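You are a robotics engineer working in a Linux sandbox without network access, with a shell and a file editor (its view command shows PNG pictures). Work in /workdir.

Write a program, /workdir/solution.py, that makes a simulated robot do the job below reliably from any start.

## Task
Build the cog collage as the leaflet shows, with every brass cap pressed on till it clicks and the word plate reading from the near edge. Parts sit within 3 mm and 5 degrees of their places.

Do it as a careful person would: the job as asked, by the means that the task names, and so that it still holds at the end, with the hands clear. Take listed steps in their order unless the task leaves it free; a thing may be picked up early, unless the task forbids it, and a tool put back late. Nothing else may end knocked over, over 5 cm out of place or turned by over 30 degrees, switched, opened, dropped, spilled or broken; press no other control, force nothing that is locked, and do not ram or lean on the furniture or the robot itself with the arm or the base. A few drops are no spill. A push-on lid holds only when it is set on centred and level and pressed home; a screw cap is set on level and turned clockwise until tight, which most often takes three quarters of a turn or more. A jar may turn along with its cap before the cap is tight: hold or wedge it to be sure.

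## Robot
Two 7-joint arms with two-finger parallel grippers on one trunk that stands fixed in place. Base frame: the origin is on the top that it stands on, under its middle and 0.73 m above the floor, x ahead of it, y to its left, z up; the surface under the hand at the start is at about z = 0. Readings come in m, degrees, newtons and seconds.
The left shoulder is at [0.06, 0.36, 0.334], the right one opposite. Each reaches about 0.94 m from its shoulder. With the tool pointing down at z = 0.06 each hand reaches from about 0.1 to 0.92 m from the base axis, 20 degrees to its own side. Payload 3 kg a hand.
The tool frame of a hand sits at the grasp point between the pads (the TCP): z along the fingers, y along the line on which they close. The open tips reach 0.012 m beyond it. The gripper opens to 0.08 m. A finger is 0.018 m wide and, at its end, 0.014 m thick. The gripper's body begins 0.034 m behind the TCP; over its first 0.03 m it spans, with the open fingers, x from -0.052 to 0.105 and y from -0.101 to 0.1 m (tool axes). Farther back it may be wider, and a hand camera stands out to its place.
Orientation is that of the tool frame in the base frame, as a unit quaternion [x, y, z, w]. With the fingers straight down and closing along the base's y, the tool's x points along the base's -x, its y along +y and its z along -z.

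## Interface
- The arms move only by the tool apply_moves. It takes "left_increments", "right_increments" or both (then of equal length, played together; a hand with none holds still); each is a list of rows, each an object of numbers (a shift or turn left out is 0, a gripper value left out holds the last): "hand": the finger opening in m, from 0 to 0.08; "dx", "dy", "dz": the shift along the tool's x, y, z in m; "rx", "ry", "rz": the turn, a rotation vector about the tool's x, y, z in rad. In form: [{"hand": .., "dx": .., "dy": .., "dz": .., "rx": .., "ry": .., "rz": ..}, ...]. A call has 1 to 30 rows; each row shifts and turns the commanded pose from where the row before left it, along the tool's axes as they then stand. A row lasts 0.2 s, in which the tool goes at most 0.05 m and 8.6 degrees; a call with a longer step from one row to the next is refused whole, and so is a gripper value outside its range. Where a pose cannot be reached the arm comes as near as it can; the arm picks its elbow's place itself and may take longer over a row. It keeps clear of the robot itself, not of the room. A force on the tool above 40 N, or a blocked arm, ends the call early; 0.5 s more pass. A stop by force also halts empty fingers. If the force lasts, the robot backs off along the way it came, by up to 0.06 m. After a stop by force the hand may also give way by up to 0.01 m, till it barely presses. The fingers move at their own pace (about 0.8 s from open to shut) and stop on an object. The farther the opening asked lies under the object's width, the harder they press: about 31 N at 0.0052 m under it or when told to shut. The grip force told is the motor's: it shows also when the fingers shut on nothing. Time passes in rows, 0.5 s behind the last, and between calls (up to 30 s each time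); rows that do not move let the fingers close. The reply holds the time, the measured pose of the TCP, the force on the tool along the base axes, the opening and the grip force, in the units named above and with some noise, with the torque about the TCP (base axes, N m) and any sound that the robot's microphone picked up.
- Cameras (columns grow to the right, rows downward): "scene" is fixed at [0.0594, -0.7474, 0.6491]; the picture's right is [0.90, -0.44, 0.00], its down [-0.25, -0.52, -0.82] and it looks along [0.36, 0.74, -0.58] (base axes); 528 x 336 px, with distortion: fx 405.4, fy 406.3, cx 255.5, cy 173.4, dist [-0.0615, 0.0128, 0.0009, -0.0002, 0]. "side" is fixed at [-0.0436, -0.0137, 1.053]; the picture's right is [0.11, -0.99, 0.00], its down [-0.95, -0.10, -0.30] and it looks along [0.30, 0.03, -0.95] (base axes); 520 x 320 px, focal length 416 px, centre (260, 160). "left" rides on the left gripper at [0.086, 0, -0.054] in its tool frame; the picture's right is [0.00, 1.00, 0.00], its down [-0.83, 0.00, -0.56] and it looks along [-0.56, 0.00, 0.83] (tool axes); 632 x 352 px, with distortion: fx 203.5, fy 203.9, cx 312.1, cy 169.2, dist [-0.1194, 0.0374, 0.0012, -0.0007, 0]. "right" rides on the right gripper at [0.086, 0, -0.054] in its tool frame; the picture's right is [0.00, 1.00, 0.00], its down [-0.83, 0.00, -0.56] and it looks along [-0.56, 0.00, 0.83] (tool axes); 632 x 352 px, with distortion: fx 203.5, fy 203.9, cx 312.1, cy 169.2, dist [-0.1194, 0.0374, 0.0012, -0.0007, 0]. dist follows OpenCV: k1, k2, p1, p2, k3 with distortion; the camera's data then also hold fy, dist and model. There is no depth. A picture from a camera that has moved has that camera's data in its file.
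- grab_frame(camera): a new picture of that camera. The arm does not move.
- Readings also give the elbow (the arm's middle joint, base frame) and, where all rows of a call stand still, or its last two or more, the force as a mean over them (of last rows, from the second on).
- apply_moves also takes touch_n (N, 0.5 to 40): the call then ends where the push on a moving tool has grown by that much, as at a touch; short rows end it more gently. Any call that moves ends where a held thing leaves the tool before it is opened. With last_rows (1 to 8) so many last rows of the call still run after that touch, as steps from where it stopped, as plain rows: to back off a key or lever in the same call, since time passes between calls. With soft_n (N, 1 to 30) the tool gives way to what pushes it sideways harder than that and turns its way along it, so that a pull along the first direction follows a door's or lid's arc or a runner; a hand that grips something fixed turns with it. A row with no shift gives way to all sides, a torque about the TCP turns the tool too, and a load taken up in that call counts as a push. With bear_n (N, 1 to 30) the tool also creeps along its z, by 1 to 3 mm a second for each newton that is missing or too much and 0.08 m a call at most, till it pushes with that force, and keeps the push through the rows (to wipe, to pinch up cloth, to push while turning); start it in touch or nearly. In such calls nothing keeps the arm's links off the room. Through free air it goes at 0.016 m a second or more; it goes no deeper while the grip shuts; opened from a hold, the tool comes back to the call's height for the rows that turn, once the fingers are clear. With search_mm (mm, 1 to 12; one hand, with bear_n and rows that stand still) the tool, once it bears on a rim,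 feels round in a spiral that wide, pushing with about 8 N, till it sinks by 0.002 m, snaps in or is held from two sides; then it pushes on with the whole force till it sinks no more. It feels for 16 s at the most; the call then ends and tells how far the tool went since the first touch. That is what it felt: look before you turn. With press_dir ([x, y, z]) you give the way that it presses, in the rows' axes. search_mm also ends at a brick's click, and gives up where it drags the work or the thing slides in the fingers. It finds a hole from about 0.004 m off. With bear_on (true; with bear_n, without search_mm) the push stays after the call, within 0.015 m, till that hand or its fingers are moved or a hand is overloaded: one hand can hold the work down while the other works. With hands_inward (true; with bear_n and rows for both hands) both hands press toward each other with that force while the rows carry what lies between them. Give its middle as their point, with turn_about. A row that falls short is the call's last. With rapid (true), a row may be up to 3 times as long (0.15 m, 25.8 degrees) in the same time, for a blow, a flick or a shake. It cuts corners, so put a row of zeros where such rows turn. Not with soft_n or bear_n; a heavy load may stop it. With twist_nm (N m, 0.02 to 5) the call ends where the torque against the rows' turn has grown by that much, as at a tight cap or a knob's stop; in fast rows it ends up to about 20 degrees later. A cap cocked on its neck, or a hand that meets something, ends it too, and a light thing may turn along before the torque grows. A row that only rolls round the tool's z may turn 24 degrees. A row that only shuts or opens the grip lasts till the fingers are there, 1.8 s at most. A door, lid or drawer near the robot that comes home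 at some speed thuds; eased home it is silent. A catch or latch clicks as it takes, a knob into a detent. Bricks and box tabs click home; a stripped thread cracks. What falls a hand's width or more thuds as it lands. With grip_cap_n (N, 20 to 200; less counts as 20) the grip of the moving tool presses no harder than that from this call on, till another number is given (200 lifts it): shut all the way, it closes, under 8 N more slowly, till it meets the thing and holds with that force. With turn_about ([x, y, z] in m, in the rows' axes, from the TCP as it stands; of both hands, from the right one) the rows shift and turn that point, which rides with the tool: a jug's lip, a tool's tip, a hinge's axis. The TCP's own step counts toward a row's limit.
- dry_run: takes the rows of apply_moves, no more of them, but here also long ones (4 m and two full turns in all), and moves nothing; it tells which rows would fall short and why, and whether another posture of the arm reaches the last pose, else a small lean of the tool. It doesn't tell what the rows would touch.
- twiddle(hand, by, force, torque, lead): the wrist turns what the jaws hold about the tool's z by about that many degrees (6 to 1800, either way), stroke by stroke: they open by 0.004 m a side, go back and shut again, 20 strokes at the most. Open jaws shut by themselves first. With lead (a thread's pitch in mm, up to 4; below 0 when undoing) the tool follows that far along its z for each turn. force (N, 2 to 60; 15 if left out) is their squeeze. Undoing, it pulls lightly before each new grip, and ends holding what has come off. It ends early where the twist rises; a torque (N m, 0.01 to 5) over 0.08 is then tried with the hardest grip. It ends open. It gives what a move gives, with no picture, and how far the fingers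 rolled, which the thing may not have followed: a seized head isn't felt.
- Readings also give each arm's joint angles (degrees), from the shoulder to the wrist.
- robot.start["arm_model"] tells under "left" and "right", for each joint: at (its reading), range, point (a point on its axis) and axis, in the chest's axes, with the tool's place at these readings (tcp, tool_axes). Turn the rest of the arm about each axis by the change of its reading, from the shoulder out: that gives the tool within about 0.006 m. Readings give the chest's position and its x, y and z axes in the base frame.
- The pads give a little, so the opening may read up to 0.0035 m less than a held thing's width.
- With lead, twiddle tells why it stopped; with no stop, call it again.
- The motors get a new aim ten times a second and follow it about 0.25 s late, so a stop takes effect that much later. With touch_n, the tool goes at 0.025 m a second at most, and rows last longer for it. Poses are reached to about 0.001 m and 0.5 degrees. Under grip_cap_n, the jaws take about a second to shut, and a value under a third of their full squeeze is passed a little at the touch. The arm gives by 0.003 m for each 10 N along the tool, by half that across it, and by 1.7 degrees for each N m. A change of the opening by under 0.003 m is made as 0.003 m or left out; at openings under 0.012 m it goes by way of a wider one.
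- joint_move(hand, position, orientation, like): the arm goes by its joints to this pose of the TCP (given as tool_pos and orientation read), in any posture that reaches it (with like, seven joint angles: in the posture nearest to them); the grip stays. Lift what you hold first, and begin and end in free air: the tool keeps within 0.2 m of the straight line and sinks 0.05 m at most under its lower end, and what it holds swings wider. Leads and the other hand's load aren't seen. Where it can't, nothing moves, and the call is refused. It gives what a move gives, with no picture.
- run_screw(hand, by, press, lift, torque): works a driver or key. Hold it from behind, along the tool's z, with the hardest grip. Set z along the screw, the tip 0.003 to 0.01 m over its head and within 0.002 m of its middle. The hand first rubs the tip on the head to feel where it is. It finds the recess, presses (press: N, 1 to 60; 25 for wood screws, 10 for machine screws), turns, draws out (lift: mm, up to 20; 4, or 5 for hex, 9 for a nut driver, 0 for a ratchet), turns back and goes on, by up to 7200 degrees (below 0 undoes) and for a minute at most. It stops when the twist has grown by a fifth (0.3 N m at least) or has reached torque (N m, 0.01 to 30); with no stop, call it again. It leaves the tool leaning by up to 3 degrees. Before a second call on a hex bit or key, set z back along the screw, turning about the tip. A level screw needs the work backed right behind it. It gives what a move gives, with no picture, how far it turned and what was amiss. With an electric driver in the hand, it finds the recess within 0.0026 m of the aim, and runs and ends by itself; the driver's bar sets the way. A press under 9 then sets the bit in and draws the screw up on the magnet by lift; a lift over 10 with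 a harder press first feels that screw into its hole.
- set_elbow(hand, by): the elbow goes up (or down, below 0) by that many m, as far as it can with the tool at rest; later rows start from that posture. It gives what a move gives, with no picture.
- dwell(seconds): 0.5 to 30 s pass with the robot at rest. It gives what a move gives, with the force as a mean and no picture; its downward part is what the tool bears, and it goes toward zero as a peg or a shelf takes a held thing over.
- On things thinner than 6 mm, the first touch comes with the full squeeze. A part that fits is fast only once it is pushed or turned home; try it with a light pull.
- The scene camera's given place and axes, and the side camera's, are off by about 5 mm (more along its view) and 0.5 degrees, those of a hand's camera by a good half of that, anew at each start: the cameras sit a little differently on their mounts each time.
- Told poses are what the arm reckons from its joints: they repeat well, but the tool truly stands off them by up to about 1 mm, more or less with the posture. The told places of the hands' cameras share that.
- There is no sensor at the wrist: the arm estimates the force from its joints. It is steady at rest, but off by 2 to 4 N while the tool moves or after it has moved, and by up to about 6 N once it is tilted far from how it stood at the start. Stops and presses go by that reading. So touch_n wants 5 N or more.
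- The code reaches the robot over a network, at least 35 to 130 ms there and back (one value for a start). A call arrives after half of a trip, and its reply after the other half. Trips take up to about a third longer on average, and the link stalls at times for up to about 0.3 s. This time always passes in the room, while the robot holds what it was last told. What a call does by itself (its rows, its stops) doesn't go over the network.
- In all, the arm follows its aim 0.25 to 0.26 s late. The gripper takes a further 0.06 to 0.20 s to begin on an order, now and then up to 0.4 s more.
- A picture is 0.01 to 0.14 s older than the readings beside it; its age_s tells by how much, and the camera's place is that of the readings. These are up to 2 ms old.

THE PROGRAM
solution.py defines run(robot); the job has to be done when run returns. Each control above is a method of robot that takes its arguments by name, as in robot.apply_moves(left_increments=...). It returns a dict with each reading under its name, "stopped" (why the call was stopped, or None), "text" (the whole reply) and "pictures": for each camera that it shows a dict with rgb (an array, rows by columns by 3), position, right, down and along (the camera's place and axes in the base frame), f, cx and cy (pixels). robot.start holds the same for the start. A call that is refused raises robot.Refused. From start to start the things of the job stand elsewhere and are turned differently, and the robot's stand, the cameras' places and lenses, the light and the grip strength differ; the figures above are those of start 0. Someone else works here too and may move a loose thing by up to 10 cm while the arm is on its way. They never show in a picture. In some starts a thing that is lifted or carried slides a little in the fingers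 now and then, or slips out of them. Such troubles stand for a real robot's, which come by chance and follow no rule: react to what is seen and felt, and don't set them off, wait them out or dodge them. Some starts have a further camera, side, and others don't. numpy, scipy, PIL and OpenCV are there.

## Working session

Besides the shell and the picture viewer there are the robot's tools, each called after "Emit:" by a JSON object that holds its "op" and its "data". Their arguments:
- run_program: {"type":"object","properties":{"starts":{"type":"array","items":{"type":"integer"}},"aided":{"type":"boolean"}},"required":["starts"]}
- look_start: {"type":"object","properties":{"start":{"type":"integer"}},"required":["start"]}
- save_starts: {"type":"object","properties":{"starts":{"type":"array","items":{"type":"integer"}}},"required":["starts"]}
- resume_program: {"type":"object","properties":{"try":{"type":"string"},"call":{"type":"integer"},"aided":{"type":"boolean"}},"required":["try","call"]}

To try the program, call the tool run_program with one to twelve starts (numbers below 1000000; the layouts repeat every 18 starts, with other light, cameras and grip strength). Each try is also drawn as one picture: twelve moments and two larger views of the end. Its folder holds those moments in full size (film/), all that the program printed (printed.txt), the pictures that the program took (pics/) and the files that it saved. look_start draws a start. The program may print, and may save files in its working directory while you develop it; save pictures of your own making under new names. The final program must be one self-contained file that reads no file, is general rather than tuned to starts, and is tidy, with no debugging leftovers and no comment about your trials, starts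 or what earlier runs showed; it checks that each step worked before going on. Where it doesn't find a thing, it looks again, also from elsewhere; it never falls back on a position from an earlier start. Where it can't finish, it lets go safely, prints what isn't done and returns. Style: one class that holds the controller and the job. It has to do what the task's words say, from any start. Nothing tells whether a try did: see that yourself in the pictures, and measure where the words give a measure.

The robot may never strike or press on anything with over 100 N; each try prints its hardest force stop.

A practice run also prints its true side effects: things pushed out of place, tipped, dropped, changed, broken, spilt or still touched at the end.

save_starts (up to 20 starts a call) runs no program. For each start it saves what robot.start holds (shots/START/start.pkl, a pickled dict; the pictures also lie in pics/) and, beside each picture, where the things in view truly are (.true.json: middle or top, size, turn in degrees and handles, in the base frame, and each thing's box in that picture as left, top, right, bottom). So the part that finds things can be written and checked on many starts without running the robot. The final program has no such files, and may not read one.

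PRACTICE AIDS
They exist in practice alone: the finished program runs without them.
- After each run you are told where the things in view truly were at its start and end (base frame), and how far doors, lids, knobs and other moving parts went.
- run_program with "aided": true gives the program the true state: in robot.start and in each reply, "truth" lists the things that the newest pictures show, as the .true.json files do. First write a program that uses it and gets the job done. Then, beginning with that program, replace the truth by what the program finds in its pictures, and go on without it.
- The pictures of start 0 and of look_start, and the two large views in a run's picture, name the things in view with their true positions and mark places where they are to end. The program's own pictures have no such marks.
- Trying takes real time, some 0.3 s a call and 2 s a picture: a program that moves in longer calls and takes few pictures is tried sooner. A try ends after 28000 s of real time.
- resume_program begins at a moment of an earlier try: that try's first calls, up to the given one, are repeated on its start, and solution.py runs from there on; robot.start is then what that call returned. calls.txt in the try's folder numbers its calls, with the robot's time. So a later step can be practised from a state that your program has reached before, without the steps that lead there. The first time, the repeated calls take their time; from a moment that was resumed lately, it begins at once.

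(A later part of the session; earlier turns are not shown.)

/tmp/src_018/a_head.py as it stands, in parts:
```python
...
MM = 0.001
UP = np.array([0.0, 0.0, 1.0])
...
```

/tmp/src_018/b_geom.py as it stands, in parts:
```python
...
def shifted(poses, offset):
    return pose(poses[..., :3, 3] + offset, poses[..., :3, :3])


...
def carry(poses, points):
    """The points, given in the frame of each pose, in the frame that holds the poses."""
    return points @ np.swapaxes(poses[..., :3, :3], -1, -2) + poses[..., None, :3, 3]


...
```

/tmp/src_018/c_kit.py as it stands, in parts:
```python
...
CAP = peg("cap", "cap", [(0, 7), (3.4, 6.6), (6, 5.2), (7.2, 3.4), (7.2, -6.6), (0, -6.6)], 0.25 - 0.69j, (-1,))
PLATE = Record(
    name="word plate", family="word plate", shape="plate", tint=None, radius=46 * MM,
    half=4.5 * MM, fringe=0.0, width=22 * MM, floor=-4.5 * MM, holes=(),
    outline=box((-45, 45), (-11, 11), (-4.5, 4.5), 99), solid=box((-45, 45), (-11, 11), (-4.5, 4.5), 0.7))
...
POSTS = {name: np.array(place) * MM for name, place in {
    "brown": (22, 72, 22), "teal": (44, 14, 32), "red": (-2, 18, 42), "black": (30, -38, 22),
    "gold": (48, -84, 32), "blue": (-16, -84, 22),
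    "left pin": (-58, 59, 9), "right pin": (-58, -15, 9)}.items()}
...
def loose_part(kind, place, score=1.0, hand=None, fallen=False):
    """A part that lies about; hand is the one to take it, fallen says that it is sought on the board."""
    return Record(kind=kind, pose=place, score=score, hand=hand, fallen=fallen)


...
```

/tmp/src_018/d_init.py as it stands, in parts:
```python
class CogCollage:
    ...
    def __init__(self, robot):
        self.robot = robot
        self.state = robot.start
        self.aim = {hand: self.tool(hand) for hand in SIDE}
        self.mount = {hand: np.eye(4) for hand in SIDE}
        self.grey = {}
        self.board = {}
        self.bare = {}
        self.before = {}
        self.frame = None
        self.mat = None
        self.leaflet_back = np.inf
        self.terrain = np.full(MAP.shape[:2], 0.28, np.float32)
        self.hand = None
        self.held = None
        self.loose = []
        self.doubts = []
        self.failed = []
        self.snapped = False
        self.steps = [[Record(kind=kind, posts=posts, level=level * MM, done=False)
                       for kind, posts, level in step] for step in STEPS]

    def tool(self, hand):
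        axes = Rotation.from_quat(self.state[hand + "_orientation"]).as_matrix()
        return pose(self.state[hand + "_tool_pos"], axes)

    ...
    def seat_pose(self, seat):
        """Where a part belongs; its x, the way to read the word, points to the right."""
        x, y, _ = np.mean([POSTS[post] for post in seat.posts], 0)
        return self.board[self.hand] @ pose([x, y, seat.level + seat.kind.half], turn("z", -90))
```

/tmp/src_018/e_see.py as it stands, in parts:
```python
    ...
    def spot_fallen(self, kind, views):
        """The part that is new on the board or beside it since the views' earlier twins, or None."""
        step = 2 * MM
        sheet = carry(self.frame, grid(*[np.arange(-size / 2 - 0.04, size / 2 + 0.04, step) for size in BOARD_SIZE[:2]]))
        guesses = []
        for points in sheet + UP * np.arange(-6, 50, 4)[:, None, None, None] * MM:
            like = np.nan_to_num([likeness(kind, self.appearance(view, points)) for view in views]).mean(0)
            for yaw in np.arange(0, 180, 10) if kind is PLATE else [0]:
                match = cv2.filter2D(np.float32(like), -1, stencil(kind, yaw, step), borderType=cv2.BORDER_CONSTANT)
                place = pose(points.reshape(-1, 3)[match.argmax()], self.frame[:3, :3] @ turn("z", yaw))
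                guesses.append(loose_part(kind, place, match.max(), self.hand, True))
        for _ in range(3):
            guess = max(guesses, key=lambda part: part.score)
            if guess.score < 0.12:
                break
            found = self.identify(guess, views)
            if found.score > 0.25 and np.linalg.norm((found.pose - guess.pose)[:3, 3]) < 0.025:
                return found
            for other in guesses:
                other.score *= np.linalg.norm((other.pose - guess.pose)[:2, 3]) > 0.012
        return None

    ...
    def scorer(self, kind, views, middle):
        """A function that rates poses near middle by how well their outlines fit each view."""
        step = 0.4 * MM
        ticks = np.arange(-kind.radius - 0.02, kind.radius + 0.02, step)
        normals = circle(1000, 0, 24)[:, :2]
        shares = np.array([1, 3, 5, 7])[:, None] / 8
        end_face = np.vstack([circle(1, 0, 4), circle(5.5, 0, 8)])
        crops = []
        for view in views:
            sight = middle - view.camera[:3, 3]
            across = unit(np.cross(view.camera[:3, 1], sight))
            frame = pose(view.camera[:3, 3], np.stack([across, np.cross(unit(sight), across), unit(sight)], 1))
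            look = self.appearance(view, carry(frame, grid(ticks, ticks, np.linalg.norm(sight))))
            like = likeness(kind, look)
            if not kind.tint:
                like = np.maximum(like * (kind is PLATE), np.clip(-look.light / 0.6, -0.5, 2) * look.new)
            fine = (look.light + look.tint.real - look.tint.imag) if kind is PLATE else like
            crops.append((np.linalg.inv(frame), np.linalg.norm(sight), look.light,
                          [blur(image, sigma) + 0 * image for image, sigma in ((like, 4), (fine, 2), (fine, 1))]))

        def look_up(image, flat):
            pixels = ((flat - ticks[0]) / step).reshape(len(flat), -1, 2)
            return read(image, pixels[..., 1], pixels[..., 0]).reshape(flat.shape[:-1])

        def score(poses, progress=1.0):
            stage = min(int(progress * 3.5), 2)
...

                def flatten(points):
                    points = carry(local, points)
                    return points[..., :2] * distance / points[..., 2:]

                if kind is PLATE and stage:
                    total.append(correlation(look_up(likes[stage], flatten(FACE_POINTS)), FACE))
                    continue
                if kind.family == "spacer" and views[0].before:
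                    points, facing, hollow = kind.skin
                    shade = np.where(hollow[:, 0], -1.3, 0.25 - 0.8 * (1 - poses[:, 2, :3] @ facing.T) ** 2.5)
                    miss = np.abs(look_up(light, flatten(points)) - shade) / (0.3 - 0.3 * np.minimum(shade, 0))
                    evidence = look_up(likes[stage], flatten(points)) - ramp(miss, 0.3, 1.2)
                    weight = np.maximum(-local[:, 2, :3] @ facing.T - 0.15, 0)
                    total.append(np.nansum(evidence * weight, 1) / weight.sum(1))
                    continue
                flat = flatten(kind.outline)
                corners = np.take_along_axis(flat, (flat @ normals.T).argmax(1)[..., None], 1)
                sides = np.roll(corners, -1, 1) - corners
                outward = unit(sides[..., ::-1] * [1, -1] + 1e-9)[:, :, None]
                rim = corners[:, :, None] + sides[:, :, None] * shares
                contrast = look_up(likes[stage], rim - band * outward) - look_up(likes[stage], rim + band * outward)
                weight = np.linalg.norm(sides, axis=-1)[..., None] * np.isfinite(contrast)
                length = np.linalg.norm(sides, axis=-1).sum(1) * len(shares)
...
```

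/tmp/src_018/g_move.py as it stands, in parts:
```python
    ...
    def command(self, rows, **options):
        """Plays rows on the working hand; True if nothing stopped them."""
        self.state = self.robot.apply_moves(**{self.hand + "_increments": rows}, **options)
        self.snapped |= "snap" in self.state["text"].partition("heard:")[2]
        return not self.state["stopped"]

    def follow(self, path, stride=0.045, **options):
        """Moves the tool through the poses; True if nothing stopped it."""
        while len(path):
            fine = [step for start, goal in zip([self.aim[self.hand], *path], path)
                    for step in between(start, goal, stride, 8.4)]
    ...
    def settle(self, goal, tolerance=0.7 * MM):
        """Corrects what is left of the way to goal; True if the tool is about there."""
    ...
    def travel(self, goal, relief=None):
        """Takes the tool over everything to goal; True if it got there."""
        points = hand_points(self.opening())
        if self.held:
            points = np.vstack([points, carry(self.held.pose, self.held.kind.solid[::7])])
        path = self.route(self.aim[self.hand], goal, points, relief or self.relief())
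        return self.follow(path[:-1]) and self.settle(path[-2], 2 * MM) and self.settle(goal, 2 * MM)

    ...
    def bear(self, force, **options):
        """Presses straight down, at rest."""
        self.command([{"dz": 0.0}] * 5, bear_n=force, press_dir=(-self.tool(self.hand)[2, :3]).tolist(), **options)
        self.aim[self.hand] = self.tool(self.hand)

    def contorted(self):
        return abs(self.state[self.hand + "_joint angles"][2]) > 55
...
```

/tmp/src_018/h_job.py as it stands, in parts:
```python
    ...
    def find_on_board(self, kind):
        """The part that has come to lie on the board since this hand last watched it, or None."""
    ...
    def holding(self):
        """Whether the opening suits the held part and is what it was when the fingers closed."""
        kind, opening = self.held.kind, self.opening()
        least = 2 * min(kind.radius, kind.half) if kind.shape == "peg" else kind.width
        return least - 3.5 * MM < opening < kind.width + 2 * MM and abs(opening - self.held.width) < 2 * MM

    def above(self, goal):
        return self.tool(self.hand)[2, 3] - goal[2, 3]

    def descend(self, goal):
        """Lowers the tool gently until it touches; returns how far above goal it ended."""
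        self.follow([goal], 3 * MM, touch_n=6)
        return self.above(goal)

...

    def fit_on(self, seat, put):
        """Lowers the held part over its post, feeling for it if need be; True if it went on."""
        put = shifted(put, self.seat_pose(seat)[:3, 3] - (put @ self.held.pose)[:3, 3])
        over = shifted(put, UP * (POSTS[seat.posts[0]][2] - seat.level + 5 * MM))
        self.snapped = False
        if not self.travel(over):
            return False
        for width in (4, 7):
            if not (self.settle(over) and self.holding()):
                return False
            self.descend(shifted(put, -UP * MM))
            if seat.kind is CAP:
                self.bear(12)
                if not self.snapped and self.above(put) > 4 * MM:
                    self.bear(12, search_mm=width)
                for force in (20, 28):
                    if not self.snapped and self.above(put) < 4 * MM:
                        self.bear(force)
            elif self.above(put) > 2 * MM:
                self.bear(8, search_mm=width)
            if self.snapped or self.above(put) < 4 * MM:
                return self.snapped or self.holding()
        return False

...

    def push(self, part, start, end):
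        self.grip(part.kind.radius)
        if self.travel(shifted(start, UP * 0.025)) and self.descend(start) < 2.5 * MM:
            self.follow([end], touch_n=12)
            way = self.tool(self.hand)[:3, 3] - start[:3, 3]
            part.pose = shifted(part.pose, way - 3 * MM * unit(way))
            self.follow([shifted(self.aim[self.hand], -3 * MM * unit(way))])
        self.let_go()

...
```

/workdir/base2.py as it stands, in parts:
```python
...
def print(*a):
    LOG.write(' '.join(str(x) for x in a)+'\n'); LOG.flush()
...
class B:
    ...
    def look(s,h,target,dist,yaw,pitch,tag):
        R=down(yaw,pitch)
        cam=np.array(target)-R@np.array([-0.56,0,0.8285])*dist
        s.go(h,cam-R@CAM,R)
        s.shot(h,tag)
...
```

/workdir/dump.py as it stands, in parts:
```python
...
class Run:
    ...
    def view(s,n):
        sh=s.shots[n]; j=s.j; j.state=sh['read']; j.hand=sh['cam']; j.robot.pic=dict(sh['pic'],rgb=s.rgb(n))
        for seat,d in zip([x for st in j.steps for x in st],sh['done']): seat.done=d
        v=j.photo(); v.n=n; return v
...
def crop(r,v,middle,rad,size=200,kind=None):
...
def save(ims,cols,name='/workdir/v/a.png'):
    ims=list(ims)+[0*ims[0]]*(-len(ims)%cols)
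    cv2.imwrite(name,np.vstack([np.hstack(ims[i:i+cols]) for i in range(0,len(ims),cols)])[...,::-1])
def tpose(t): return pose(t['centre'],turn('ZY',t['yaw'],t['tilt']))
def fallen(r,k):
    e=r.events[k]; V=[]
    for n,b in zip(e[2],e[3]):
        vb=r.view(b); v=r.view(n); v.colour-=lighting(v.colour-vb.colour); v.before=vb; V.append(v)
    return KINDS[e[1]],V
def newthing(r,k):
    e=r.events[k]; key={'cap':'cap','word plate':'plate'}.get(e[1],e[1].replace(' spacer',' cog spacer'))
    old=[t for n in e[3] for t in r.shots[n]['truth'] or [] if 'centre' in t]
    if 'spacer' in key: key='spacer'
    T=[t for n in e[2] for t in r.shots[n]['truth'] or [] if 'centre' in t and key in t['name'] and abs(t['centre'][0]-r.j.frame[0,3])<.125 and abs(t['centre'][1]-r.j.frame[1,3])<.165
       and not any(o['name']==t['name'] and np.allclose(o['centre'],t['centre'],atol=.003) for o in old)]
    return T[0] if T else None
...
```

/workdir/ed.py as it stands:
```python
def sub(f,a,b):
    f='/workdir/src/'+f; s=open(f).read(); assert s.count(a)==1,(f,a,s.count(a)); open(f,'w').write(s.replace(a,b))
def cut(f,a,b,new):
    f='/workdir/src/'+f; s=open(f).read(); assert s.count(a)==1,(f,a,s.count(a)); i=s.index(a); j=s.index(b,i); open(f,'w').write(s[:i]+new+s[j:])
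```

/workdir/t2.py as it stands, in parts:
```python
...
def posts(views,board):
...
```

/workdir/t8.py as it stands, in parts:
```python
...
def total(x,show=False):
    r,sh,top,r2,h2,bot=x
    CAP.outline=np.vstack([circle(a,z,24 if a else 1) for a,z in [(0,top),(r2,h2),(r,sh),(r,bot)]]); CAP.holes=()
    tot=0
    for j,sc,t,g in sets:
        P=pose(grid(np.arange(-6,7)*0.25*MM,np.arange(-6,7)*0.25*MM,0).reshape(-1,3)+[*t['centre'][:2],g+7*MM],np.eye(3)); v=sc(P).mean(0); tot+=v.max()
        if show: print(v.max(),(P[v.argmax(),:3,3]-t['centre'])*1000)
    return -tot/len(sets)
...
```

```bash
cd /workdir; cat > t22.py <<'E'
from dump import *
ims=[]
for name in sys.argv[1:]:
    r=Run(name)
    for k,e in enumerate(r.events):
        if e[0]=='fallen' and 'spacer' in e[1]:
            kind,V=fallen(r,k)
            t=newthing(r,k)
            if t is None: print(name,k,e[1],'no truth'); continue
            P=tpose(t)
            sc=r.j.scorer(kind,V,P[:3,3])(P[None])[:,0]
            print(name,k,e[1],t['centre'],t['tilt'],sc)
            if len(ims)<24: ims+=[np.vstack([crop(r,v,P[:3,3],0.03,160,kind)]) for v in V]
save(ims,9)
E
OMP_NUM_THREADS=1 python t22.py 018_start19 018_start33 018_start20
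```

```text
018_start19 12 short spacer [0.358, 0.007, 0.028] 0 [-0.07  0.11  0.2 ]
018_start19 16 short spacer [0.358, 0.007, 0.028] 0 [-0.03  0.07  0.29]
018_start19 27 short spacer [0.357, 0.006, 0.028] 0 [-0.2   0.19  0.26]
018_start19 30 short spacer [0.354, 0.105, 0.028] 0 [-0.26 -0.05  0.03]
018_start19 35 tall spacer [0.308, 0.107, 0.033] 0 [ 0.3   0.02 -0.02]
018_start19 39 tall spacer no truth
018_start19 44 short spacer no truth
018_start19 50 short spacer no truth
018_start19 56 short spacer no truth
018_start19 62 short spacer no truth
018_start19 68 short spacer no truth
018_start19 74 short spacer no truth
018_start19 79 short spacer no truth
018_start33 14 short spacer [0.358, -0.094, 0.028] 0 [0.09 0.08 0.37]
018_start33 16 short spacer [0.358, -0.094, 0.028] 0 [0.05 0.11 0.28]
018_start33 19 short spacer [0.359, -0.094, 0.028] 0 [0.08 0.12 0.34]
018_start33 24 short spacer [0.355, 0.004, 0.028] 0 [ 0.12  0.05 -0.06]
018_start33 30 tall spacer [0.309, 0.008, 0.033] 180 [0.31 0.02 0.04]
018_start20 11 short spacer [0.353, -0.096, 0.028] 0 [-0.11  0.02  0.15]
018_start20 16 short spacer [0.358, -0.194, 0.028] 0 [-0.01  0.19  0.28]
018_start20 21 tall spacer [0.309, -0.092, 0.033] 0 [0.4  0.12 0.04]
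```

View /workdir/v/a.png

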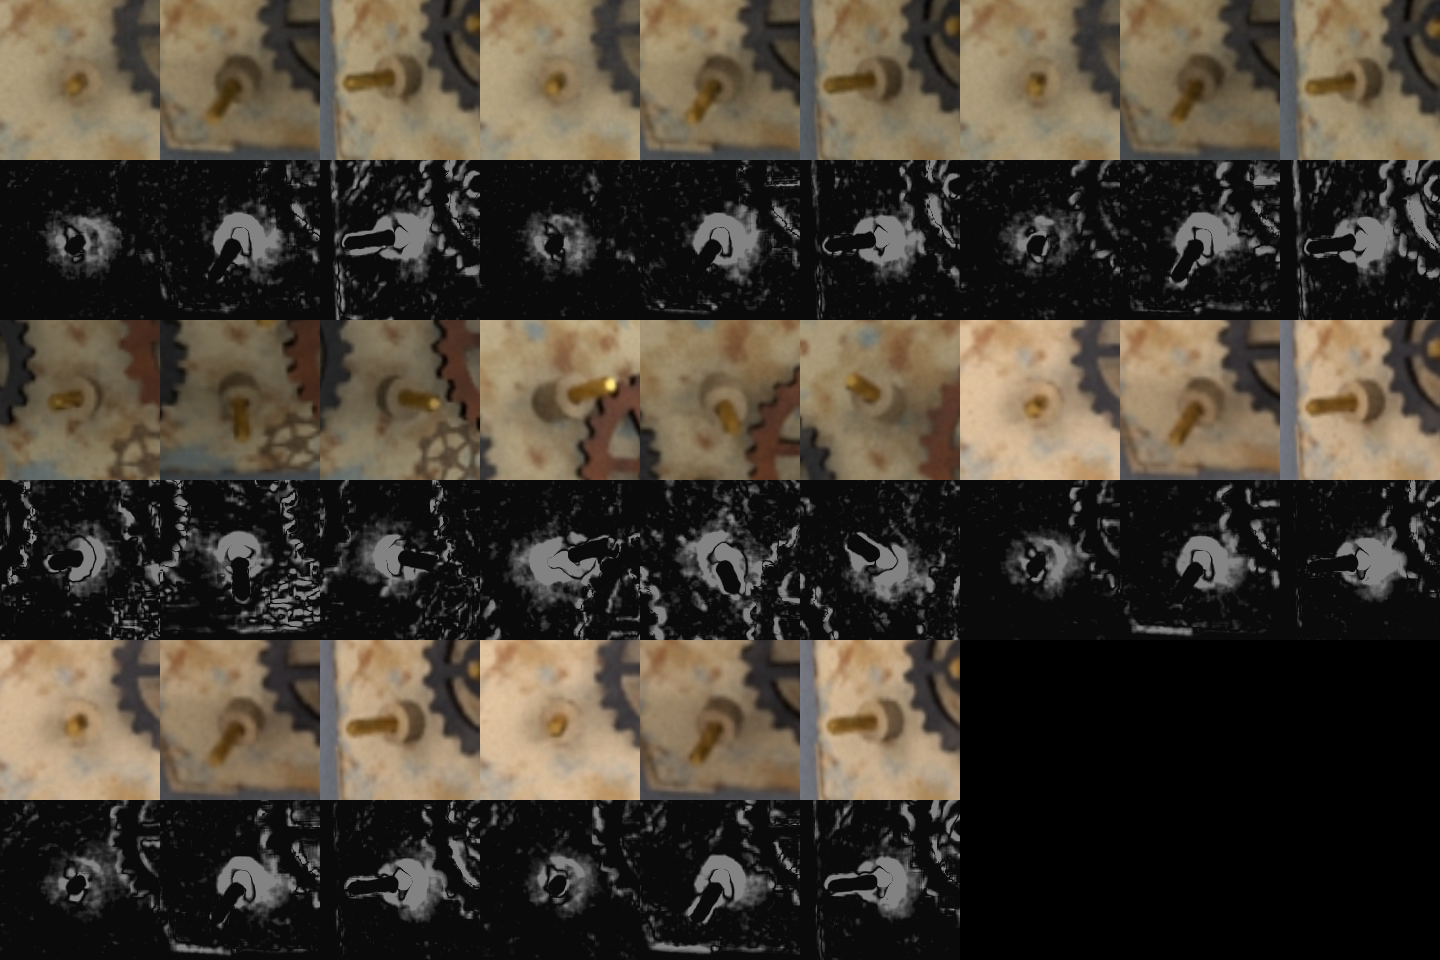

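```bash
cd /workdir; cat t21.py; cat > /tmp/e.py <<'E'
from ed import *
sub('e_see.py','''            fine = (look.light + look.tint.real - look.tint.imag) if kind is PLATE else like
''','''            for post in POSTS.values() if shaded else ():
                ends = carry(np.linalg.inv(frame) @ self.board[view.hand], np.array([post * (1 - UP), post]))
                ends = np.int32((ends[:, 1::-1] * np.linalg.norm(sight) / np.maximum(ends[:, 2:], MM) - ticks[0]) / step)
                cv2.line(look.light, *ends.tolist(), np.nan, round(6.5 * MM / step))
            fine = (look.light + look.tint.real - look.tint.imag) if kind is PLATE else like
''')
sub('e_see.py','''        crops = []
''','''        shaded = kind.family == "spacer" and views[0].before
        crops = []
''')
sub('e_see.py','''                if kind.family == "spacer" and views[0].before:
''','''                if shaded:
''')
sub('e_see.py','''                    total.append(np.nansum(evidence * weight, 1) / weight.sum(1))
''','''                    seen = np.maximum((weight * np.isfinite(evidence)).sum(1), 0.6 * weight.sum(1))
                    total.append(np.nansum(evidence * weight, 1) / seen)
''')
E
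python /tmp/e.py 2>&1 || PYTHONPATH=/workdir python /tmp/e.py; OMP_NUM_THREADS=1 python t22.py 018_start19 018_start33 018_start20
```

```text
from dump import *
import re
for name in sys.argv[1:]:
    r=Run(name); seen=set()
    for k,e in enumerate(r.events):
        if e[0]!='fallen': continue
        t=newthing(r,k); key=(e[1],t and tuple(np.round(t['centre'],2)),tuple(e[3]))
        if key in seen: continue
        seen.add(key); kind,V=fallen(r,k)
        f=r.j.spot_fallen(kind,V)
        if f is None: print(k,kind.name,'none',t and (t['name'],t['centre'],t['tilt'])); continue
        c=np.array(t['centre']) if t else f.pose[:3,3]
        print(k,kind.name,'%-6s'%(t['name'][:5] if t else 'PHANT'),c.round(3),'id %.2f'%f.score,((f.pose[:3,3]-c)*1e3).round(1),'tilt %.0f/%s'%(np.degrees(np.arccos(np.clip(f.pose[2,2],-1,1))),t and t['tilt']),f.each)
018_start19 12 short spacer [0.358, 0.007, 0.028] 0 [0.38 0.38 0.49]
018_start19 16 short spacer [0.358, 0.007, 0.028] 0 [0.34 0.32 0.54]
018_start19 27 short spacer [0.357, 0.006, 0.028] 0 [0.   0.38 0.42]
018_start19 30 short spacer [0.354, 0.105, 0.028] 0 [-0.01  0.26  0.32]
018_start19 35 tall spacer [0.308, 0.107, 0.033] 0 [0.59 0.33 0.27]
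018_start19 39 tall spacer no truth
018_start19 44 short spacer no truth
018_start19 50 short spacer no truth
018_start19 56 short spacer no truth
018_start19 62 short spacer no truth
018_start19 68 short spacer no truth
018_start19 74 short spacer no truth
018_start19 79 short spacer no truth
018_start33 14 short spacer [0.358, -0.094, 0.028] 0 [0.54 0.3  0.59]
018_start33 16 short spacer [0.358, -0.094, 0.028] 0 [0.41 0.35 0.49]
018_start33 19 short spacer [0.359, -0.094, 0.028] 0 [0.5  0.35 0.6 ]
018_start33 24 short spacer [0.355, 0.004, 0.028] 0 [0.46 0.23 0.28]
018_start33 30 tall spacer [0.309, 0.008, 0.033] 180 [0.58 0.36 0.34]
018_start20 11 short spacer [0.353, -0.096, 0.028] 0 [0.25 0.27 0.47]
018_start20 16 short spacer [0.358, -0.194, 0.028] 0 [0.42 0.36 0.55]
018_start20 21 tall spacer [0.309, -0.092, 0.033] 0 [0.66 0.46 0.34]
```

```bash
cd /workdir; sed -i "s/if e\[0\]!='fallen': continue/if e[0]!='fallen' or os.environ.get('K','') not in e[1]: continue/; s/    r=Run(name); seen=set()/    r=Run(name); seen=set(); print(name)/" t21.py; (K=spacer OMP_NUM_THREADS=1 python t21.py 018_start19 018_start33 018_start20 018_start21 > o1.txt &  K=spacer OMP_NUM_THREADS=1 python t21.py 018_start27 018_start34 017_start5 017_start13 > o2.txt; wait); cat o1.txt o2.txt
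```

```text
018_start19
12 short spacer short  [0.36 0.01 0.03] id 0.45 [-1.   2.7  3. ] tilt 90/0 [0.52 0.28 0.56]
30 short spacer short  [0.35 0.1  0.03] id 0.28 [-1.8  0.  -0. ] tilt 9/0 [0.22 0.41 0.35]
35 tall spacer tall   [0.31 0.11 0.03] id 0.49 [ 1.   1.4 -0.3] tilt 11/0 [0.64 0.52 0.45]
39 tall spacer none None
44 short spacer none None
68 short spacer none None
018_start33
14 short spacer short  [ 0.36 -0.09  0.03] id 0.55 [-0.1  3.1  2.8] tilt 6/0 [0.68 0.43 0.7 ]
24 short spacer short  [0.35 0.   0.03] id 0.42 [ 0.1  0.4 -0. ] tilt 0/0 [0.53 0.35 0.37]
30 tall spacer tall   [0.31 0.01 0.03] id 0.48 [ 1.7  0.3 -0.3] tilt 10/180 [0.61 0.45 0.54]
018_start20
11 short spacer short  [ 0.35 -0.1   0.03] id 0.34 [ 0.7  0.2 -0.3] tilt 0/0 [0.3  0.23 0.48]
16 short spacer short  [ 0.36 -0.19  0.03] id 0.50 [ 0.2  0.3 -0.3] tilt 0/0 [0.52 0.37 0.6 ]
21 tall spacer tall   [ 0.31 -0.09  0.03] id 0.54 [ 0.1  0.1 -0.3] tilt 0/0 [0.77 0.52 0.34]
018_start21
11 short spacer short  [ 0.36 -0.09  0.03] id 0.43 [-0.5  2.1  1.7] tilt 10/0 [0.47 0.35 0.61]
16 short spacer short  [0.35 0.01 0.03] id 0.37 [ 0.2 -0.8  0.9] tilt 0/0 [0.33 0.11 0.67]
21 tall spacer tall   [0.31 0.01 0.03] id 0.46 [ 1.4  0.  -0.2] tilt 10/0 [0.63 0.46 0.45]
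018_start27
14 short spacer short  [ 0.36 -0.09  0.03] id 0.41 [ 0.2  0.9 -0.5] tilt 9/0 [0.39 0.33 0.66]
19 tall spacer tall   [0.31 0.01 0.03] id 0.57 [1.3 0.  0.9] tilt 10/0 [0.67 0.67 0.51]
22 short spacer short  [0.35 0.   0.03] id 0.32 [-1.   1.  -1.5] tilt 13/0 [0.16 0.57 0.37]
018_start34
11 short spacer short  [ 0.36 -0.09  0.03] id 0.48 [-0.9 -1.3  0.3] tilt 0/0 [0.67 0.26 0.51]
16 tall spacer tall   [0.31 0.01 0.03] id 0.53 [ 0.7 -0.8  0.3] tilt 0/0 [0.72 0.63 0.25]
21 short spacer none ('short cog spacer', [0.354, 0.004, 0.028], 0)
017_start5
11 short spacer short  [ 0.38 -0.09  0.03] id 0.52 [-0.9  0.6  0.3] tilt 8/0 [0.38 0.68 0.66]
14 short spacer short  [ 0.36 -0.09  0.03] id 0.38 [ 0.2 -0.1 -1.1] tilt 9/0 [0.3  0.39 0.6 ]
19 short spacer short  [0.36 0.02 0.03] id 0.53 [ 0.4  0.  -0.8] tilt 0/180 [0.55 0.5  0.55]
22 short spacer short  [0.35 0.01 0.03] id 0.35 [ 0.8 -0.1 -0.8] tilt 0/180 [0.49 0.16 0.39]
28 tall spacer tall   [ 0.34 -0.01  0.03] id 0.67 [-1.6  1.4 -0.9] tilt 73/115 [0.61 0.72 0.83]
31 tall spacer tall   [0.31 0.01 0.03] id 0.48 [ 0.1  0.7 -0.8] tilt 0/180 [0.57 0.5  0.36]
35 tall spacer none None
43 short spacer tall   [0.31 0.01 0.03] id 0.46 [-2.3  1.3 -3.5] tilt 79/180 [0.57 0.53 0.43]
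017_start13
11 short spacer short  [ 0.38 -0.09  0.03] id 0.60 [-0.3 -0.2 -0.5] tilt 0/0 [0.62 0.49 0.7 ]
14 short spacer short  [ 0.36 -0.09  0.03] id 0.49 [0.  1.1 0.1] tilt 5/0 [0.58 0.35 0.7 ]
19 tall spacer tall   [0.31 0.01 0.07] id 0.26 [2.3 0.6 0.1] tilt 63/24 [0.39 0.45 0.1 ]
23 tall spacer tall   [0.31 0.01 0.03] id 0.54 [1.3 0.2 1.4] tilt 7/0 [0.68 0.6  0.48]
33 short spacer short  [0.37 0.02 0.03] id 0.54 [ 1.   0.2 -0.5] tilt 0/0 [0.52 0.54 0.57]
36 short spacer short  [0.35 0.   0.03] id 0.45 [ 0.5  0.4 -0.5] tilt 0/0 [0.57 0.27 0.5 ]
40 short spacer none None
```

```bash
cd /workdir; for r in runs/018_* runs/017_*; do echo $r $(grep -c "heard" $r/log.txt) $(grep -c "snap" $r/log.txt) $(grep -c "'bear_n': 20" $r/log.txt) $(grep -c "'bear_n': 28" $r/log.txt) $(grep -c "'bear_n': 12, 'search" $r/log.txt); done; grep -h "heard" runs/018_*/log.txt | sed 's/.*\[.heard/heard/' | sed 's/[0-9.]\+/N/g' | sort | uniq -c | sort -rn | head -20; grep -h -B3 -A3 "'bear_n': 20" runs/018_*/log.txt | cut -c1-220 | head -40; python -c "import pyflakes" ; python -c "import pycodestyle"; python -c "import black"; awk 'length>120' src/[a-h]_*.py | wc -l
```

```text
runs/018_start19 6 6 0 0 0
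runs/018_start20 6 6 1 0 0
runs/018_start21 6 6 0 0 0
runs/018_start27 6 6 0 0 0
runs/018_start33 6 6 0 0 0
runs/018_start34 6 6 0 0 0
runs/017_start13 6 6 0 0 0
runs/017_start5 6 6 0 0 0
     36 heard: snap']
    #504 r 1  T(339.6 -147.4 64.5|120 0 0) o14.1 F [0.3, 0.0, 2.9] q3,4 [133.2, 161.1] t 812.8  
    #505 r 5 {'touch_n': 6} T(340.0 -147.5 52.6|120 0 0) o14.1 F [-0.3, 1.6, 4.1] q3,4 [139.9, 159.5] t 814.6 touch 
    #506 r 5 {'bear_n': 12} T(340.4 -147.2 52.3|120 0 0) o14.1 F [-1.0, 1.2, 11.9] q3,4 [140.2, 159.4] t 816.2  
    #507 r 5 {'bear_n': 20} T(340.5 -147.3 49.4|120 -0 0) o14.1 F [-2.3, -2.0, 19.7] q3,4 [141.6, 159.0] t 817.8  ['heard: snap']
  < fit_on True  17.6s
  #508 r 1  T(340.4 -147.4 49.5|120 0 0) o20.0 F [0.7, 0.8, 2.9] q3,4 [141.4, 159.1] t 819.7  
  #509 r 1  T(339.8 -147.7 67.2|120 0 0) o20.0 F [-1.7, 2.7, -0.8] q3,4 [131.2, 161.4] t 820.4  
12Traceback (most recent call last):
  File "<string>", line 1, in <module>
    import pyflakes
ModuleNotFoundError: No module named 'pyflakes'
Traceback (most recent call last):
  File "<string>", line 1, in <module>
    import pycodestyle
ModuleNotFoundError: No module named 'pycodestyle'
Traceback (most recent call last):
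  File "<string>", line 1, in <module>
    import black
ModuleNotFoundError: No module named 'black'
```

```bash
cd /workdir; sed -n 749,835p runs/018_start33/log.txt | cut -c1-230 | grep -v "photo v"; sed -n 1010,1050p runs/018_start33/log.txt | cut -c1-200 | grep -v "photo v"
```

```text
> handle red cogP(343.1 -352.1 18.0|yaw0 tilt0) s0.89
  #473 r 23  T(388.7 -80.0 120.1|-0 30 0) o80.1 F [3.8, -1.5, -0.1] q3,4 [10.0, 132.5] t 806.6  
  #474 r 1  T(388.8 -80.7 110.8|-0 30 0) o80.1 F [4.7, -1.3, 1.1] q3,4 [10.0, 132.5] t 807.4  
  #476 r 8  T(338.9 -10.0 137.4|-0 2 0) o80.1 F [4.1, -1.8, 3.2] q3,4 [14.3, 146.6] t 809.9  
  #478 r 8  T(388.4 59.8 115.3|0 30 -0) o80.1 F [3.7, -0.3, 0.4] q3,4 [14.4, 114.2] t 812.4  
  #479 r 1  T(388.2 60.2 110.4|0 30 -0) o80.1 F [3.9, -0.1, 1.6] q3,4 [14.3, 114.1] t 813.2  
  > inspect red cogP(343.1 -352.1 18.0|yaw0 tilt0) s0.89
    #482 r 18  T(364.1 -373.3 74.7|-45 22 -0) o80.1 F [5.3, -1.6, 0.8] q3,4 [-8.7, 160.2] t 817.9  
    #483 r 1  T(364.2 -372.9 72.4|-45 22 0) o80.1 F [5.0, -2.7, 1.0] q3,4 [-8.6, 160.1] t 818.8  
    #486 r 21  T(409.2 -339.1 67.2|90 -4 -0) o80.1 F [3.7, -2.9, 1.7] q3,4 [16.4, 163.9] t 824.1  
    > identify red cogP(343.1 -352.1 18.0|yaw0 tilt0) s0.89 [v120, v121]
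    < identify red cogP(343.3 -351.4 18.0|yaw57 tilt0) s0.96 l0.96 e[0.94 0.99] TRUE red err[ 0.3 -0.4 -0. ] tilt0 dyaw0 0.6s
  < inspect True  9.0s
  > plan_fitting red cogP(343.3 -351.4 18.0|yaw57 tilt0) s0.89 seat:red 
  < plan_fitting [T(345.4 -350.3 32.3|27 20 -0) T(309.5 10.1 64.4|60 20 0)]  1.0s
  > take red cogP(343.3 -351.4 18.0|yaw57 tilt0) s0.89 T(345.4 -350.3 32.3|27 20 -0)
    #489 r 11  T(344.5 -350.0 77.2|27 20 0) o80.1 F [5.5, -1.8, 1.0] q3,4 [-2.2, 163.9] t 829.0  
    sees red cog 0.98 TRUE red err[ 0.3 -0.4 -0. ] tilt0 dyaw0
    #491 r 1  T(345.5 -350.5 76.9|27 20 -0) o27.8 F [4.7, -1.7, 0.8] q3,4 [-2.3, 163.7] t 830.6  
    #492 r 1 {'touch_n': 8} T(345.3 -350.6 54.2|27 20 0) o27.8 F [2.7, 0.8, 0.0] q3,4 [-2.6, 162.9] t 832.3  
    #493 r 8 {'touch_n': 6} T(345.8 -350.8 31.8|27 20 -0) o27.8 F [4.7, -1.8, 0.4] q3,4 [-3.2, 161.8] t 834.5  
    #494 r 1  T(345.8 -350.8 31.9|27 20 -0) o18.5 F [4.5, -2.0, 0.6] q3,4 [-3.3, 161.8] t 835.6  
    #495 r 2  T(345.3 -349.8 53.9|27 20 -0) o18.5 F [5.4, -0.4, 1.4] q3,4 [-2.4, 162.9] t 836.6  
  < take True  8.5s
  > fit_on seat:red T(309.5 10.1 64.4|60 20 0)
    #496 r 17  T(374.9 -150.9 85.1|46 20 0) o0.0 F [5.6, -0.6, 1.7] q3,4 [13.2, 146.4] t 839.4 STOP stopped in row 11 (right hand): the held thing left the tool; the commanded pose is now the measured one 
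  < fit_on False  2.7s
  > put_down
    #497 r 1  T(374.9 -150.9 85.1|46 20 0) o20.0 F [5.8, -1.1, 1.7] q3,4 [13.2, 146.5] t 841.4  
    #498 r 1  T(374.4 -151.2 107.2|46 20 0) o20.0 F [4.2, -0.1, 0.5] q3,4 [13.8, 146.8] t 842.3  
  < put_down None  2.6s
< handle True  36.8s
> handle red cogP(373.2 -152.7 71.2|yaw76 tilt0) s2.0
  > inspect red cogP(373.2 -152.7 71.2|yaw76 tilt0) s2.0
    > find_on_board red cog
      #499 r 9  T(388.5 -79.6 110.5|-0 30 0) o20.0 F [4.2, 0.3, 0.9] q3,4 [13.8, 132.2] t 844.8  
      #500 r 1  T(388.9 -79.9 110.3|-0 30 -0) o80.1 F [4.0, 0.4, 1.7] q3,4 [13.9, 132.5] t 846.2  
      #502 r 8  T(338.2 -10.6 136.8|-0 2 -0) o80.1 F [4.0, -0.9, 0.2] q3,4 [18.1, 146.9] t 848.7  
      #504 r 8  T(388.8 60.2 115.5|1 30 -0) o80.1 F [3.4, -0.9, 0.9] q3,4 [19.6, 114.3] t 851.2  
      #505 r 1  T(388.7 60.1 110.7|-0 30 0) o80.1 F [2.7, -1.4, 0.8] q3,4 [19.4, 114.1] t 852.0  
      > spot_fallen red cog [v123, v124, v125]
        > identify red cogP(367.6 -149.1 49.0|yaw0 tilt0) s0.3 [v123, v124, v125]
        < identify red cogP(377.4 -198.5 18.0|yaw-103 tilt0) s1.0 l1.0 e[1. 1. 1.] TRUE red err[ 0.4  0.5 -0. ] tilt0 dyaw0 0.9s
        > identify red cogP(353.6 -149.1 61.0|yaw0 tilt0) s0.21 [v123, v124, v125]
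        < identify red cogP(377.2 -198.6 18.0|yaw78 tilt0) s1.0 l1.0 e[1. 1. 1.] TRUE red err[ 0.2  0.4 -0. ] tilt0 dyaw1 0.5s
      < spot_fallen None  2.0s
    < find_on_board None  9.9s
  < inspect False  9.9s
< handle False  9.9s
> look_again 0.4200
  #507 r 23  T(440.6 -501.1 299.0|90 34 -0) o80.1 F [5.7, 0.0, 2.0] q3,4 [-6.9, 151.5] t 859.2  
  #509 r 10  T(420.2 -319.7 299.5|90 34 -0) o80.1 F [5.2, -1.7, 2.0] q3,4 [9.3, 149.2] t 862.2  
  #511 r 8  T(419.8 -139.5 299.3|90 34 0) o80.1 F [3.8, -2.6, 1.5] q3,4 [22.1, 130.3] t 864.8  
  #513 r 25  T(400.1 -620.4 319.5|-35 -0 -0) o80.1 F [3.3, -1.1, 2.3] q3,4 [-15.4, 141.6] t 870.7  
  #514 l 20  T(439.8 499.1 300.0|-90 34 0) o80.1 F [-0.6, 1.0, -1.6] q3,4 [0.9, 152.1] t 875.5  
  #516 l 10  T(420.3 320.1 300.3|-90 34 -0) o80.1 F [-0.6, 1.5, -2.1] q3,4 [16.3, 149.6] t 878.4  
  #518 l 8  T(420.6 140.4 300.0|-90 34 0) o80.1 F [-0.8, 1.6, -2.4] q3,4 [29.7, 130.2] t 881.0  
  > spot_parts [v126, v127, v128, v129, v130, v131]
      red cogP(376.7 -200.0 18.0|yaw0 tilt0) s0.87 TRUE red err[-0.3 -1.  -0. ] tilt0 dyaw-77
      word plateP(454.2 60.1 15.5|yaw90 tilt0) s0.72 TRUE black err[-0.8  0.1 -0.5] tilt0 dyaw176
      capP(173.7 289.5 7.0|yaw0 tilt0) s0.99 TRUE brass err[ 0.7 -0.5  0. ] tilt0 dyaw0
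      capP(233.6 347.7 18.0|yaw0 tilt0) s0.99 TRUE brass err[ 0.6 -0.3 -0. ] tilt0 dyaw0
      capP(353.6 343.9 18.0|yaw0 tilt0) s0.98 TRUE brass err[ 0.6 -0.1 -0. ] tilt0 dyaw0
      capP(411.1 -370.0 18.0|yaw0 tilt0) s0.97 TRUE brass err[ 1.1  0.  -0. ] tilt0 dyaw0
      capP(441.0 -335.9 18.0|yaw0 tilt0) s0.97 TRUE brass err[ 1.  -0.9 -0. ] tilt0 dyaw0
      capP(465.2 -403.8 18.0|yaw0 tilt0) s0.96 TRUE brass err[ 0.2 -0.8 -0. ] tilt0 dyaw0
< look_again None  20.9s
#520 l 25  T(398.6 620.4 319.2|35 -0 0) o80.1 F [-2.3, 1.4, -1.4] q3,4 [-7.2, 141.9] t 889.9  
> handle red cogP(376.7 -200.0 18.0|yaw0 tilt0) s0.87
  > inspect red cogP(376.7 -200.0 18.0|yaw0 tilt0) s0.87
    #522 r 25  T(375.5 -199.1 90.8|135 -4 0) o80.1 F [3.3, -0.5, 1.5] q3,4 [-2.3, 163.1] t 896.0  
    #523 r 1  T(374.9 -198.3 79.9|135 -4 0) o80.1 F [4.5, -0.3, 1.8] q3,4 [-1.7, 162.8] t 896.8  
< handle True  56.7s
#646 r 27  T(396.9 -618.6 324.1|-35 -0 -0) o20.3 F [2.8, -1.6, 0.2] q3,4 [-12.6, 142.2] t 1074.0  
#647 r 1  T(400.2 -620.3 319.3|-35 -0 0) o20.3 F [1.8, -0.3, 0.9] q3,4 [-12.6, 141.6] t 1074.8  
> handle capP(173.7 289.5 7.0|yaw0 tilt0) s0.99
  #648 l 23  T(386.6 59.3 119.1|-0 30 0) o80.1 F [-1.1, 2.0, 1.0] q3,4 [27.2, 130.9] t 1080.2  
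  #649 l 1  T(388.3 60.7 110.9|-0 30 -0) o80.1 F [-3.1, 1.6, -1.1] q3,4 [26.8, 130.7] t 1081.0  
  #651 l 8  T(338.4 -10.1 137.8|-0 2 0) o80.1 F [-3.9, 0.8, 0.0] q3,4 [29.3, 143.8] t 1083.5  
  #653 l 8  T(388.5 -80.0 115.4|-0 30 0) o80.1 F [-2.2, 1.5, -0.6] q3,4 [31.6, 111.1] t 1086.1  
  #654 l 1  T(388.5 -80.1 110.7|-0 30 0) o80.1 F [-1.7, 0.9, -0.5] q3,4 [31.4, 111.1] t 1086.9  
  > inspect capP(173.7 289.5 7.0|yaw0 tilt0) s0.99
    #657 l 12  T(226.7 274.6 78.8|-15 46 -0) o80.1 F [-1.5, 2.2, -0.8] q3,4 [25.6, 162.5] t 1090.6  
    #658 l 1  T(227.1 274.6 74.8|-15 46 -0) o80.1 F [-2.5, 2.7, -0.5] q3,4 [25.4, 162.3] t 1091.4  
    #661 l 21  T(82.1 156.5 59.5|-90 46 -1) o80.1 F [-3.4, 1.5, -4.1] q3,4 [50.6, 157.7] t 1096.7  
    > identify capP(173.7 289.5 7.0|yaw0 tilt0) s0.99 [v159, v160]
    < identify capP(172.9 289.8 7.0|yaw0 tilt0) s0.84 l0.19 e[0.85 0.84] TRUE brass err[-0.1 -0.2  0. ] tilt0 dyaw0 0.8s
  < inspect True  7.4s
  > plan_fitting capP(172.9 289.8 7.0|yaw0 tilt0) s0.99 seat:brown 
  < plan_fitting None  0.3s
  > plan_shifting capP(172.9 289.8 7.0|yaw0 tilt0) s0.99 
  < plan_shifting [T(177.5 287.9 18.7|-22 45 0) T(351.3 194.5 29.8|-30 45 0)]  2.7s
  > take capP(172.9 289.8 7.0|yaw0 tilt0) s0.99 T(177.5 287.9 18.7|-22 45 0)
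    #664 l 22  T(181.2 286.4 62.9|-23 45 0) o80.1 F [-2.2, 0.7, -1.6] q3,4 [28.7, 170.3] t 1105.1  
    sees cap 0.83 TRUE brass err[-0.1 -0.2  0. ] tilt0 dyaw0
    #666 l 1  T(181.6 286.3 62.9|-23 45 0) o21.8 F [-2.2, 0.5, -1.5] q3,4 [28.6, 170.2] t 1106.8  
    #667 l 1 {'touch_n': 8} T(181.9 285.6 40.4|-22 45 0) o21.8 F [-2.1, 2.7, -1.5] q3,4 [26.0, 168.9] t 1108.3  
    #668 l 8 {'touch_n': 6} T(177.8 287.9 21.9|-23 45 0) o21.8 F [-1.9, 1.6, -0.1] q3,4 [23.1, 168.2] t 1110.6  
    #669 l 1  T(177.7 287.4 43.5|-22 45 -0) o21.8 F [-1.4, 1.5, -0.8] q3,4 [-67.1, 165.4] t 1114.1  
  < take False  8.3s
< handle True  27.8s
#670 l 23  T(400.7 620.2 320.4|35 -0 0) o21.8 F [-1.8, 0.1, -0.4] q3,4 [-120.6, 139.2] t 1119.4  
#671 JOINT [0.2, -24.3, -35.4, 141.1, -16.0, 60.4, 10.3] 
> handle capP(172.9 289.8 7.0|yaw0 tilt0) s0.99
  > inspect capP(172.9 289.8 7.0|yaw0 tilt0) s0.99
    #673 l 25  T(214.6 250.4 83.5|-45 46 -0) o21.8 F [-2.3, 0.8, -0.7] q3,4 [-0.1, 162.2] t 1129.0  
    #674 l 1  T(212.6 250.8 84.7|-45 46 -0) o21.8 F [-3.0, 1.6, -1.2] q3,4 [0.0, 162.6] t 1129.8  
```

```bash
cd /workdir; cat > /tmp/e.py <<'E'
import sys; sys.path.insert(0,'/workdir')
from ed import *
cut('h_job.py','    def fit_on(self, seat, put):','    def push(self, part, start, end):','''    def press_home(self, put, width):
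        """Presses a cap that touches its post harder and harder; True once it has clicked."""
        if self.bear(12):
            return True
        if self.above(put) > 4 * MM and self.bear(12, search_mm=width):
            return True
        return any(self.above(put) < 4 * MM and self.bear(force) for force in (20, 28))

    def fit_on(self, seat, put):
        """Lowers the held part over its post, feeling for it if need be; True if it went on."""
        put = shifted(put, self.seat_pose(seat)[:3, 3] - (put @ self.held.pose)[:3, 3])
        over = shifted(put, UP * (POSTS[seat.posts[0]][2] - seat.level + 5 * MM))
        if not self.travel(over):
            return False
        for width in (4, 7):
            if not (self.settle(over) and self.holding()):
                return False
            self.descend(shifted(put, -UP * MM))
            if seat.kind is CAP:
                if self.clicked() or self.press_home(put, width):
                    return True
                continue
            if self.above(put) > 2 * MM:
                self.bear(8, search_mm=width)
            if self.above(put) < 4 * MM:
                return self.holding()
        return False

    def confirm(self, seat):
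        """Counts a seat as filled, unless its part is seen to lie off it; a cap has clicked already."""
        found = None if seat.kind is CAP else self.find_on_board(seat.kind)
        if found:
            error = np.linalg.inv(self.seat_pose(seat)) @ found.pose
            aside = np.linalg.norm(error[:2, 3])
            if seat.kind.family == "spacer":
                off = aside > 7 * MM and found.score > 0.4
            else:
                off = aside > 4 * MM or error[2, 3] > 3.5 * MM or np.linalg.norm(error[2, :2]) > 0.2
            if off:
                self.loose.append(loose_part(seat.kind, found.pose, 2.0, self.hand, True))
                return
        seat.done = True
        self.before = {}

''')
sub('g_move.py','''        self.snapped |= "snap" in self.state["text"].partition("heard:")[2]
        return not self.state["stopped"]
''','''        return not self.state["stopped"]

    def clicked(self):
        """Whether the microphone picked up a click during the last move."""
        return "snap" in self.state["text"].partition("heard:")[2]
''')
sub('g_move.py','''        """Presses straight down, at rest."""''','''        """Presses straight down, at rest; True if something clicked."""''')
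sub('g_move.py','''press_dir=(-self.tool(self.hand)[2, :3]).tolist(), **options)
        self.aim[self.hand] = self.tool(self.hand)
''','''press_dir=(-self.tool(self.hand)[2, :3]).tolist(), **options)
        self.aim[self.hand] = self.tool(self.hand)
        return self.clicked()
''')
sub('d_init.py','''        self.snapped = False
''','')
sub('e_see.py','''            if found.score > 0.25 and np.linalg.norm((found.pose - guess.pose)[:3, 3]) < 0.025:
''','''            if found.score > (0.25 if np.linalg.norm((found.pose - guess.pose)[:3, 3]) < 0.025 else 0.6):
''')
E
python /tmp/e.py; cat ed.py; grep -n "snapped" src/*; grep -h -B2 "heard" runs/018_start3*/log.txt | cut -c1-260 | head -12; grep -h "heard" runs/0*/log.txt | grep -v bear_n | head
```

```text
def sub(f,a,b):
    f='/workdir/src/'+f; s=open(f).read(); assert s.count(a)==1,(f,a,s.count(a)); open(f,'w').write(s.replace(a,b))
def cut(f,a,b,new):
    f='/workdir/src/'+f; s=open(f).read(); assert s.count(a)==1,(f,a,s.count(a)); i=s.index(a); j=s.index(b,i); open(f,'w').write(s[:i]+new+s[j:])
    #576 r 1  T(295.7 -93.9 64.5|15 -0 -0) o14.3 F [3.5, -0.3, 2.4] q3,4 [-12.3, 162.9] t 971.6  
    #577 r 5 {'touch_n': 6} T(295.3 -93.8 52.6|15 -0 -0) o14.3 F [3.8, 1.0, 1.6] q3,4 [-11.6, 162.1] t 973.5 touch 
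    #578 r 5 {'bear_n': 12} T(295.0 -93.6 51.4|15 -0 -0) o14.3 F [-0.8, 0.7, 12.0] q3,4 [-10.9, 162.1] t 975.1  ['heard: snap']
--
    #608 r 1  T(359.3 -94.0 74.4|120 -0 -0) o14.0 F [2.7, -1.5, 1.7] q3,4 [2.9, 155.5] t 1014.6  
    #609 r 5 {'touch_n': 6} T(359.1 -93.6 63.2|120 0 -0) o14.0 F [2.5, -0.1, 2.2] q3,4 [2.0, 155.0] t 1016.4 touch 
    #610 r 5 {'bear_n': 12} T(358.9 -93.7 61.9|120 0 -0) o14.3 F [-0.5, -3.0, 11.0] q3,4 [2.0, 155.0] t 1018.1  ['heard: snap']
--
    #640 r 1  T(340.5 -47.5 64.6|135 -0 -0) o14.3 F [4.0, -0.2, 1.6] q3,4 [15.9, 151.4] t 1061.2  
    #641 r 5 {'touch_n': 6} T(340.7 -47.8 53.3|135 -0 -0) o14.3 F [4.4, 0.4, 2.5] q3,4 [14.2, 150.8] t 1063.1 touch 
    #642 r 5 {'bear_n': 12} T(340.5 -47.6 51.9|135 -0 -0) o14.3 F [2.8, -2.4, 10.7] q3,4 [13.9, 150.8] t 1064.8  ['heard: snap']
--
r bear12 [331.3  63.   53.2] err [0. 0. 0.] rot 0.0  F [-2.8, -2.1, 12.1] o 0.0143 t 66.4 ['heard: snap']
    #285 r 1 {'touch_n': 6} T(293.6 -94.1 51.9|15 -0 -0) o13.9 F [-0.7, -0.2, 0.9] t 556.7 STOP stopped in row 1 (right hand): the force on the tool changed by as much as was asked; the commanded pose now l ['heard: snap']
    #397 r 5 {'touch_n': 6} T(339.9 -47.5 51.1|165 0 0) o14.3 F [0.0, -1.7, -0.2] q3,4 [63.4, 144.4] t 584.8 touch ['heard: snap']
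    #450 l 5 {'touch_n': 6} T(332.8 62.6 52.2|-148 -0 0) o13.6 F [1.3, -1.0, -2.5] q3,4 [30.6, 152.0] t 666.1 touch ['heard: snap']
    #405 l 5 {'touch_n': 6} T(333.9 63.4 55.8|-150 -18 0) o13.8 F [-1.1, 0.7, -1.5] q3,4 [44.1, 150.6] t 611.4 touch ['heard: snap']
    #376 r 5 {'touch_n': 6} T(294.1 -94.1 52.1|-180 0 0) o13.9 F [2.9, -1.5, 0.2] q3,4 [61.0, 155.9] t 607.2 touch ['heard: snap']
    #404 r 5 {'touch_n': 6} T(359.8 -93.8 63.9|-180 -10 0) o14.1 F [1.4, -1.1, 0.2] q3,4 [47.6, 149.5] t 652.6 touch ['heard: snap']
    #480 l 5 {'touch_n': 6} T(331.8 62.2 51.9|-150 0 0) o13.6 F [0.5, -1.8, -3.5] q3,4 [44.6, 150.1] t 775.2 touch ['heard: snap']
    #444 r 5 {'touch_n': 6} T(244.2 -91.9 52.6|68 12 -0) o14.0 F [-1.8, -0.4, -2.1] q3,4 [42.1, 159.3] t 734.7 touch ['heard: snap']
    #544 l 5 {'touch_n': 6} T(281.7 62.3 51.8|-150 -0 0) o14.0 F [-0.6, 0.7, -4.4] q3,4 [16.3, 159.0] t 891.9 touch ['heard: snap']
```

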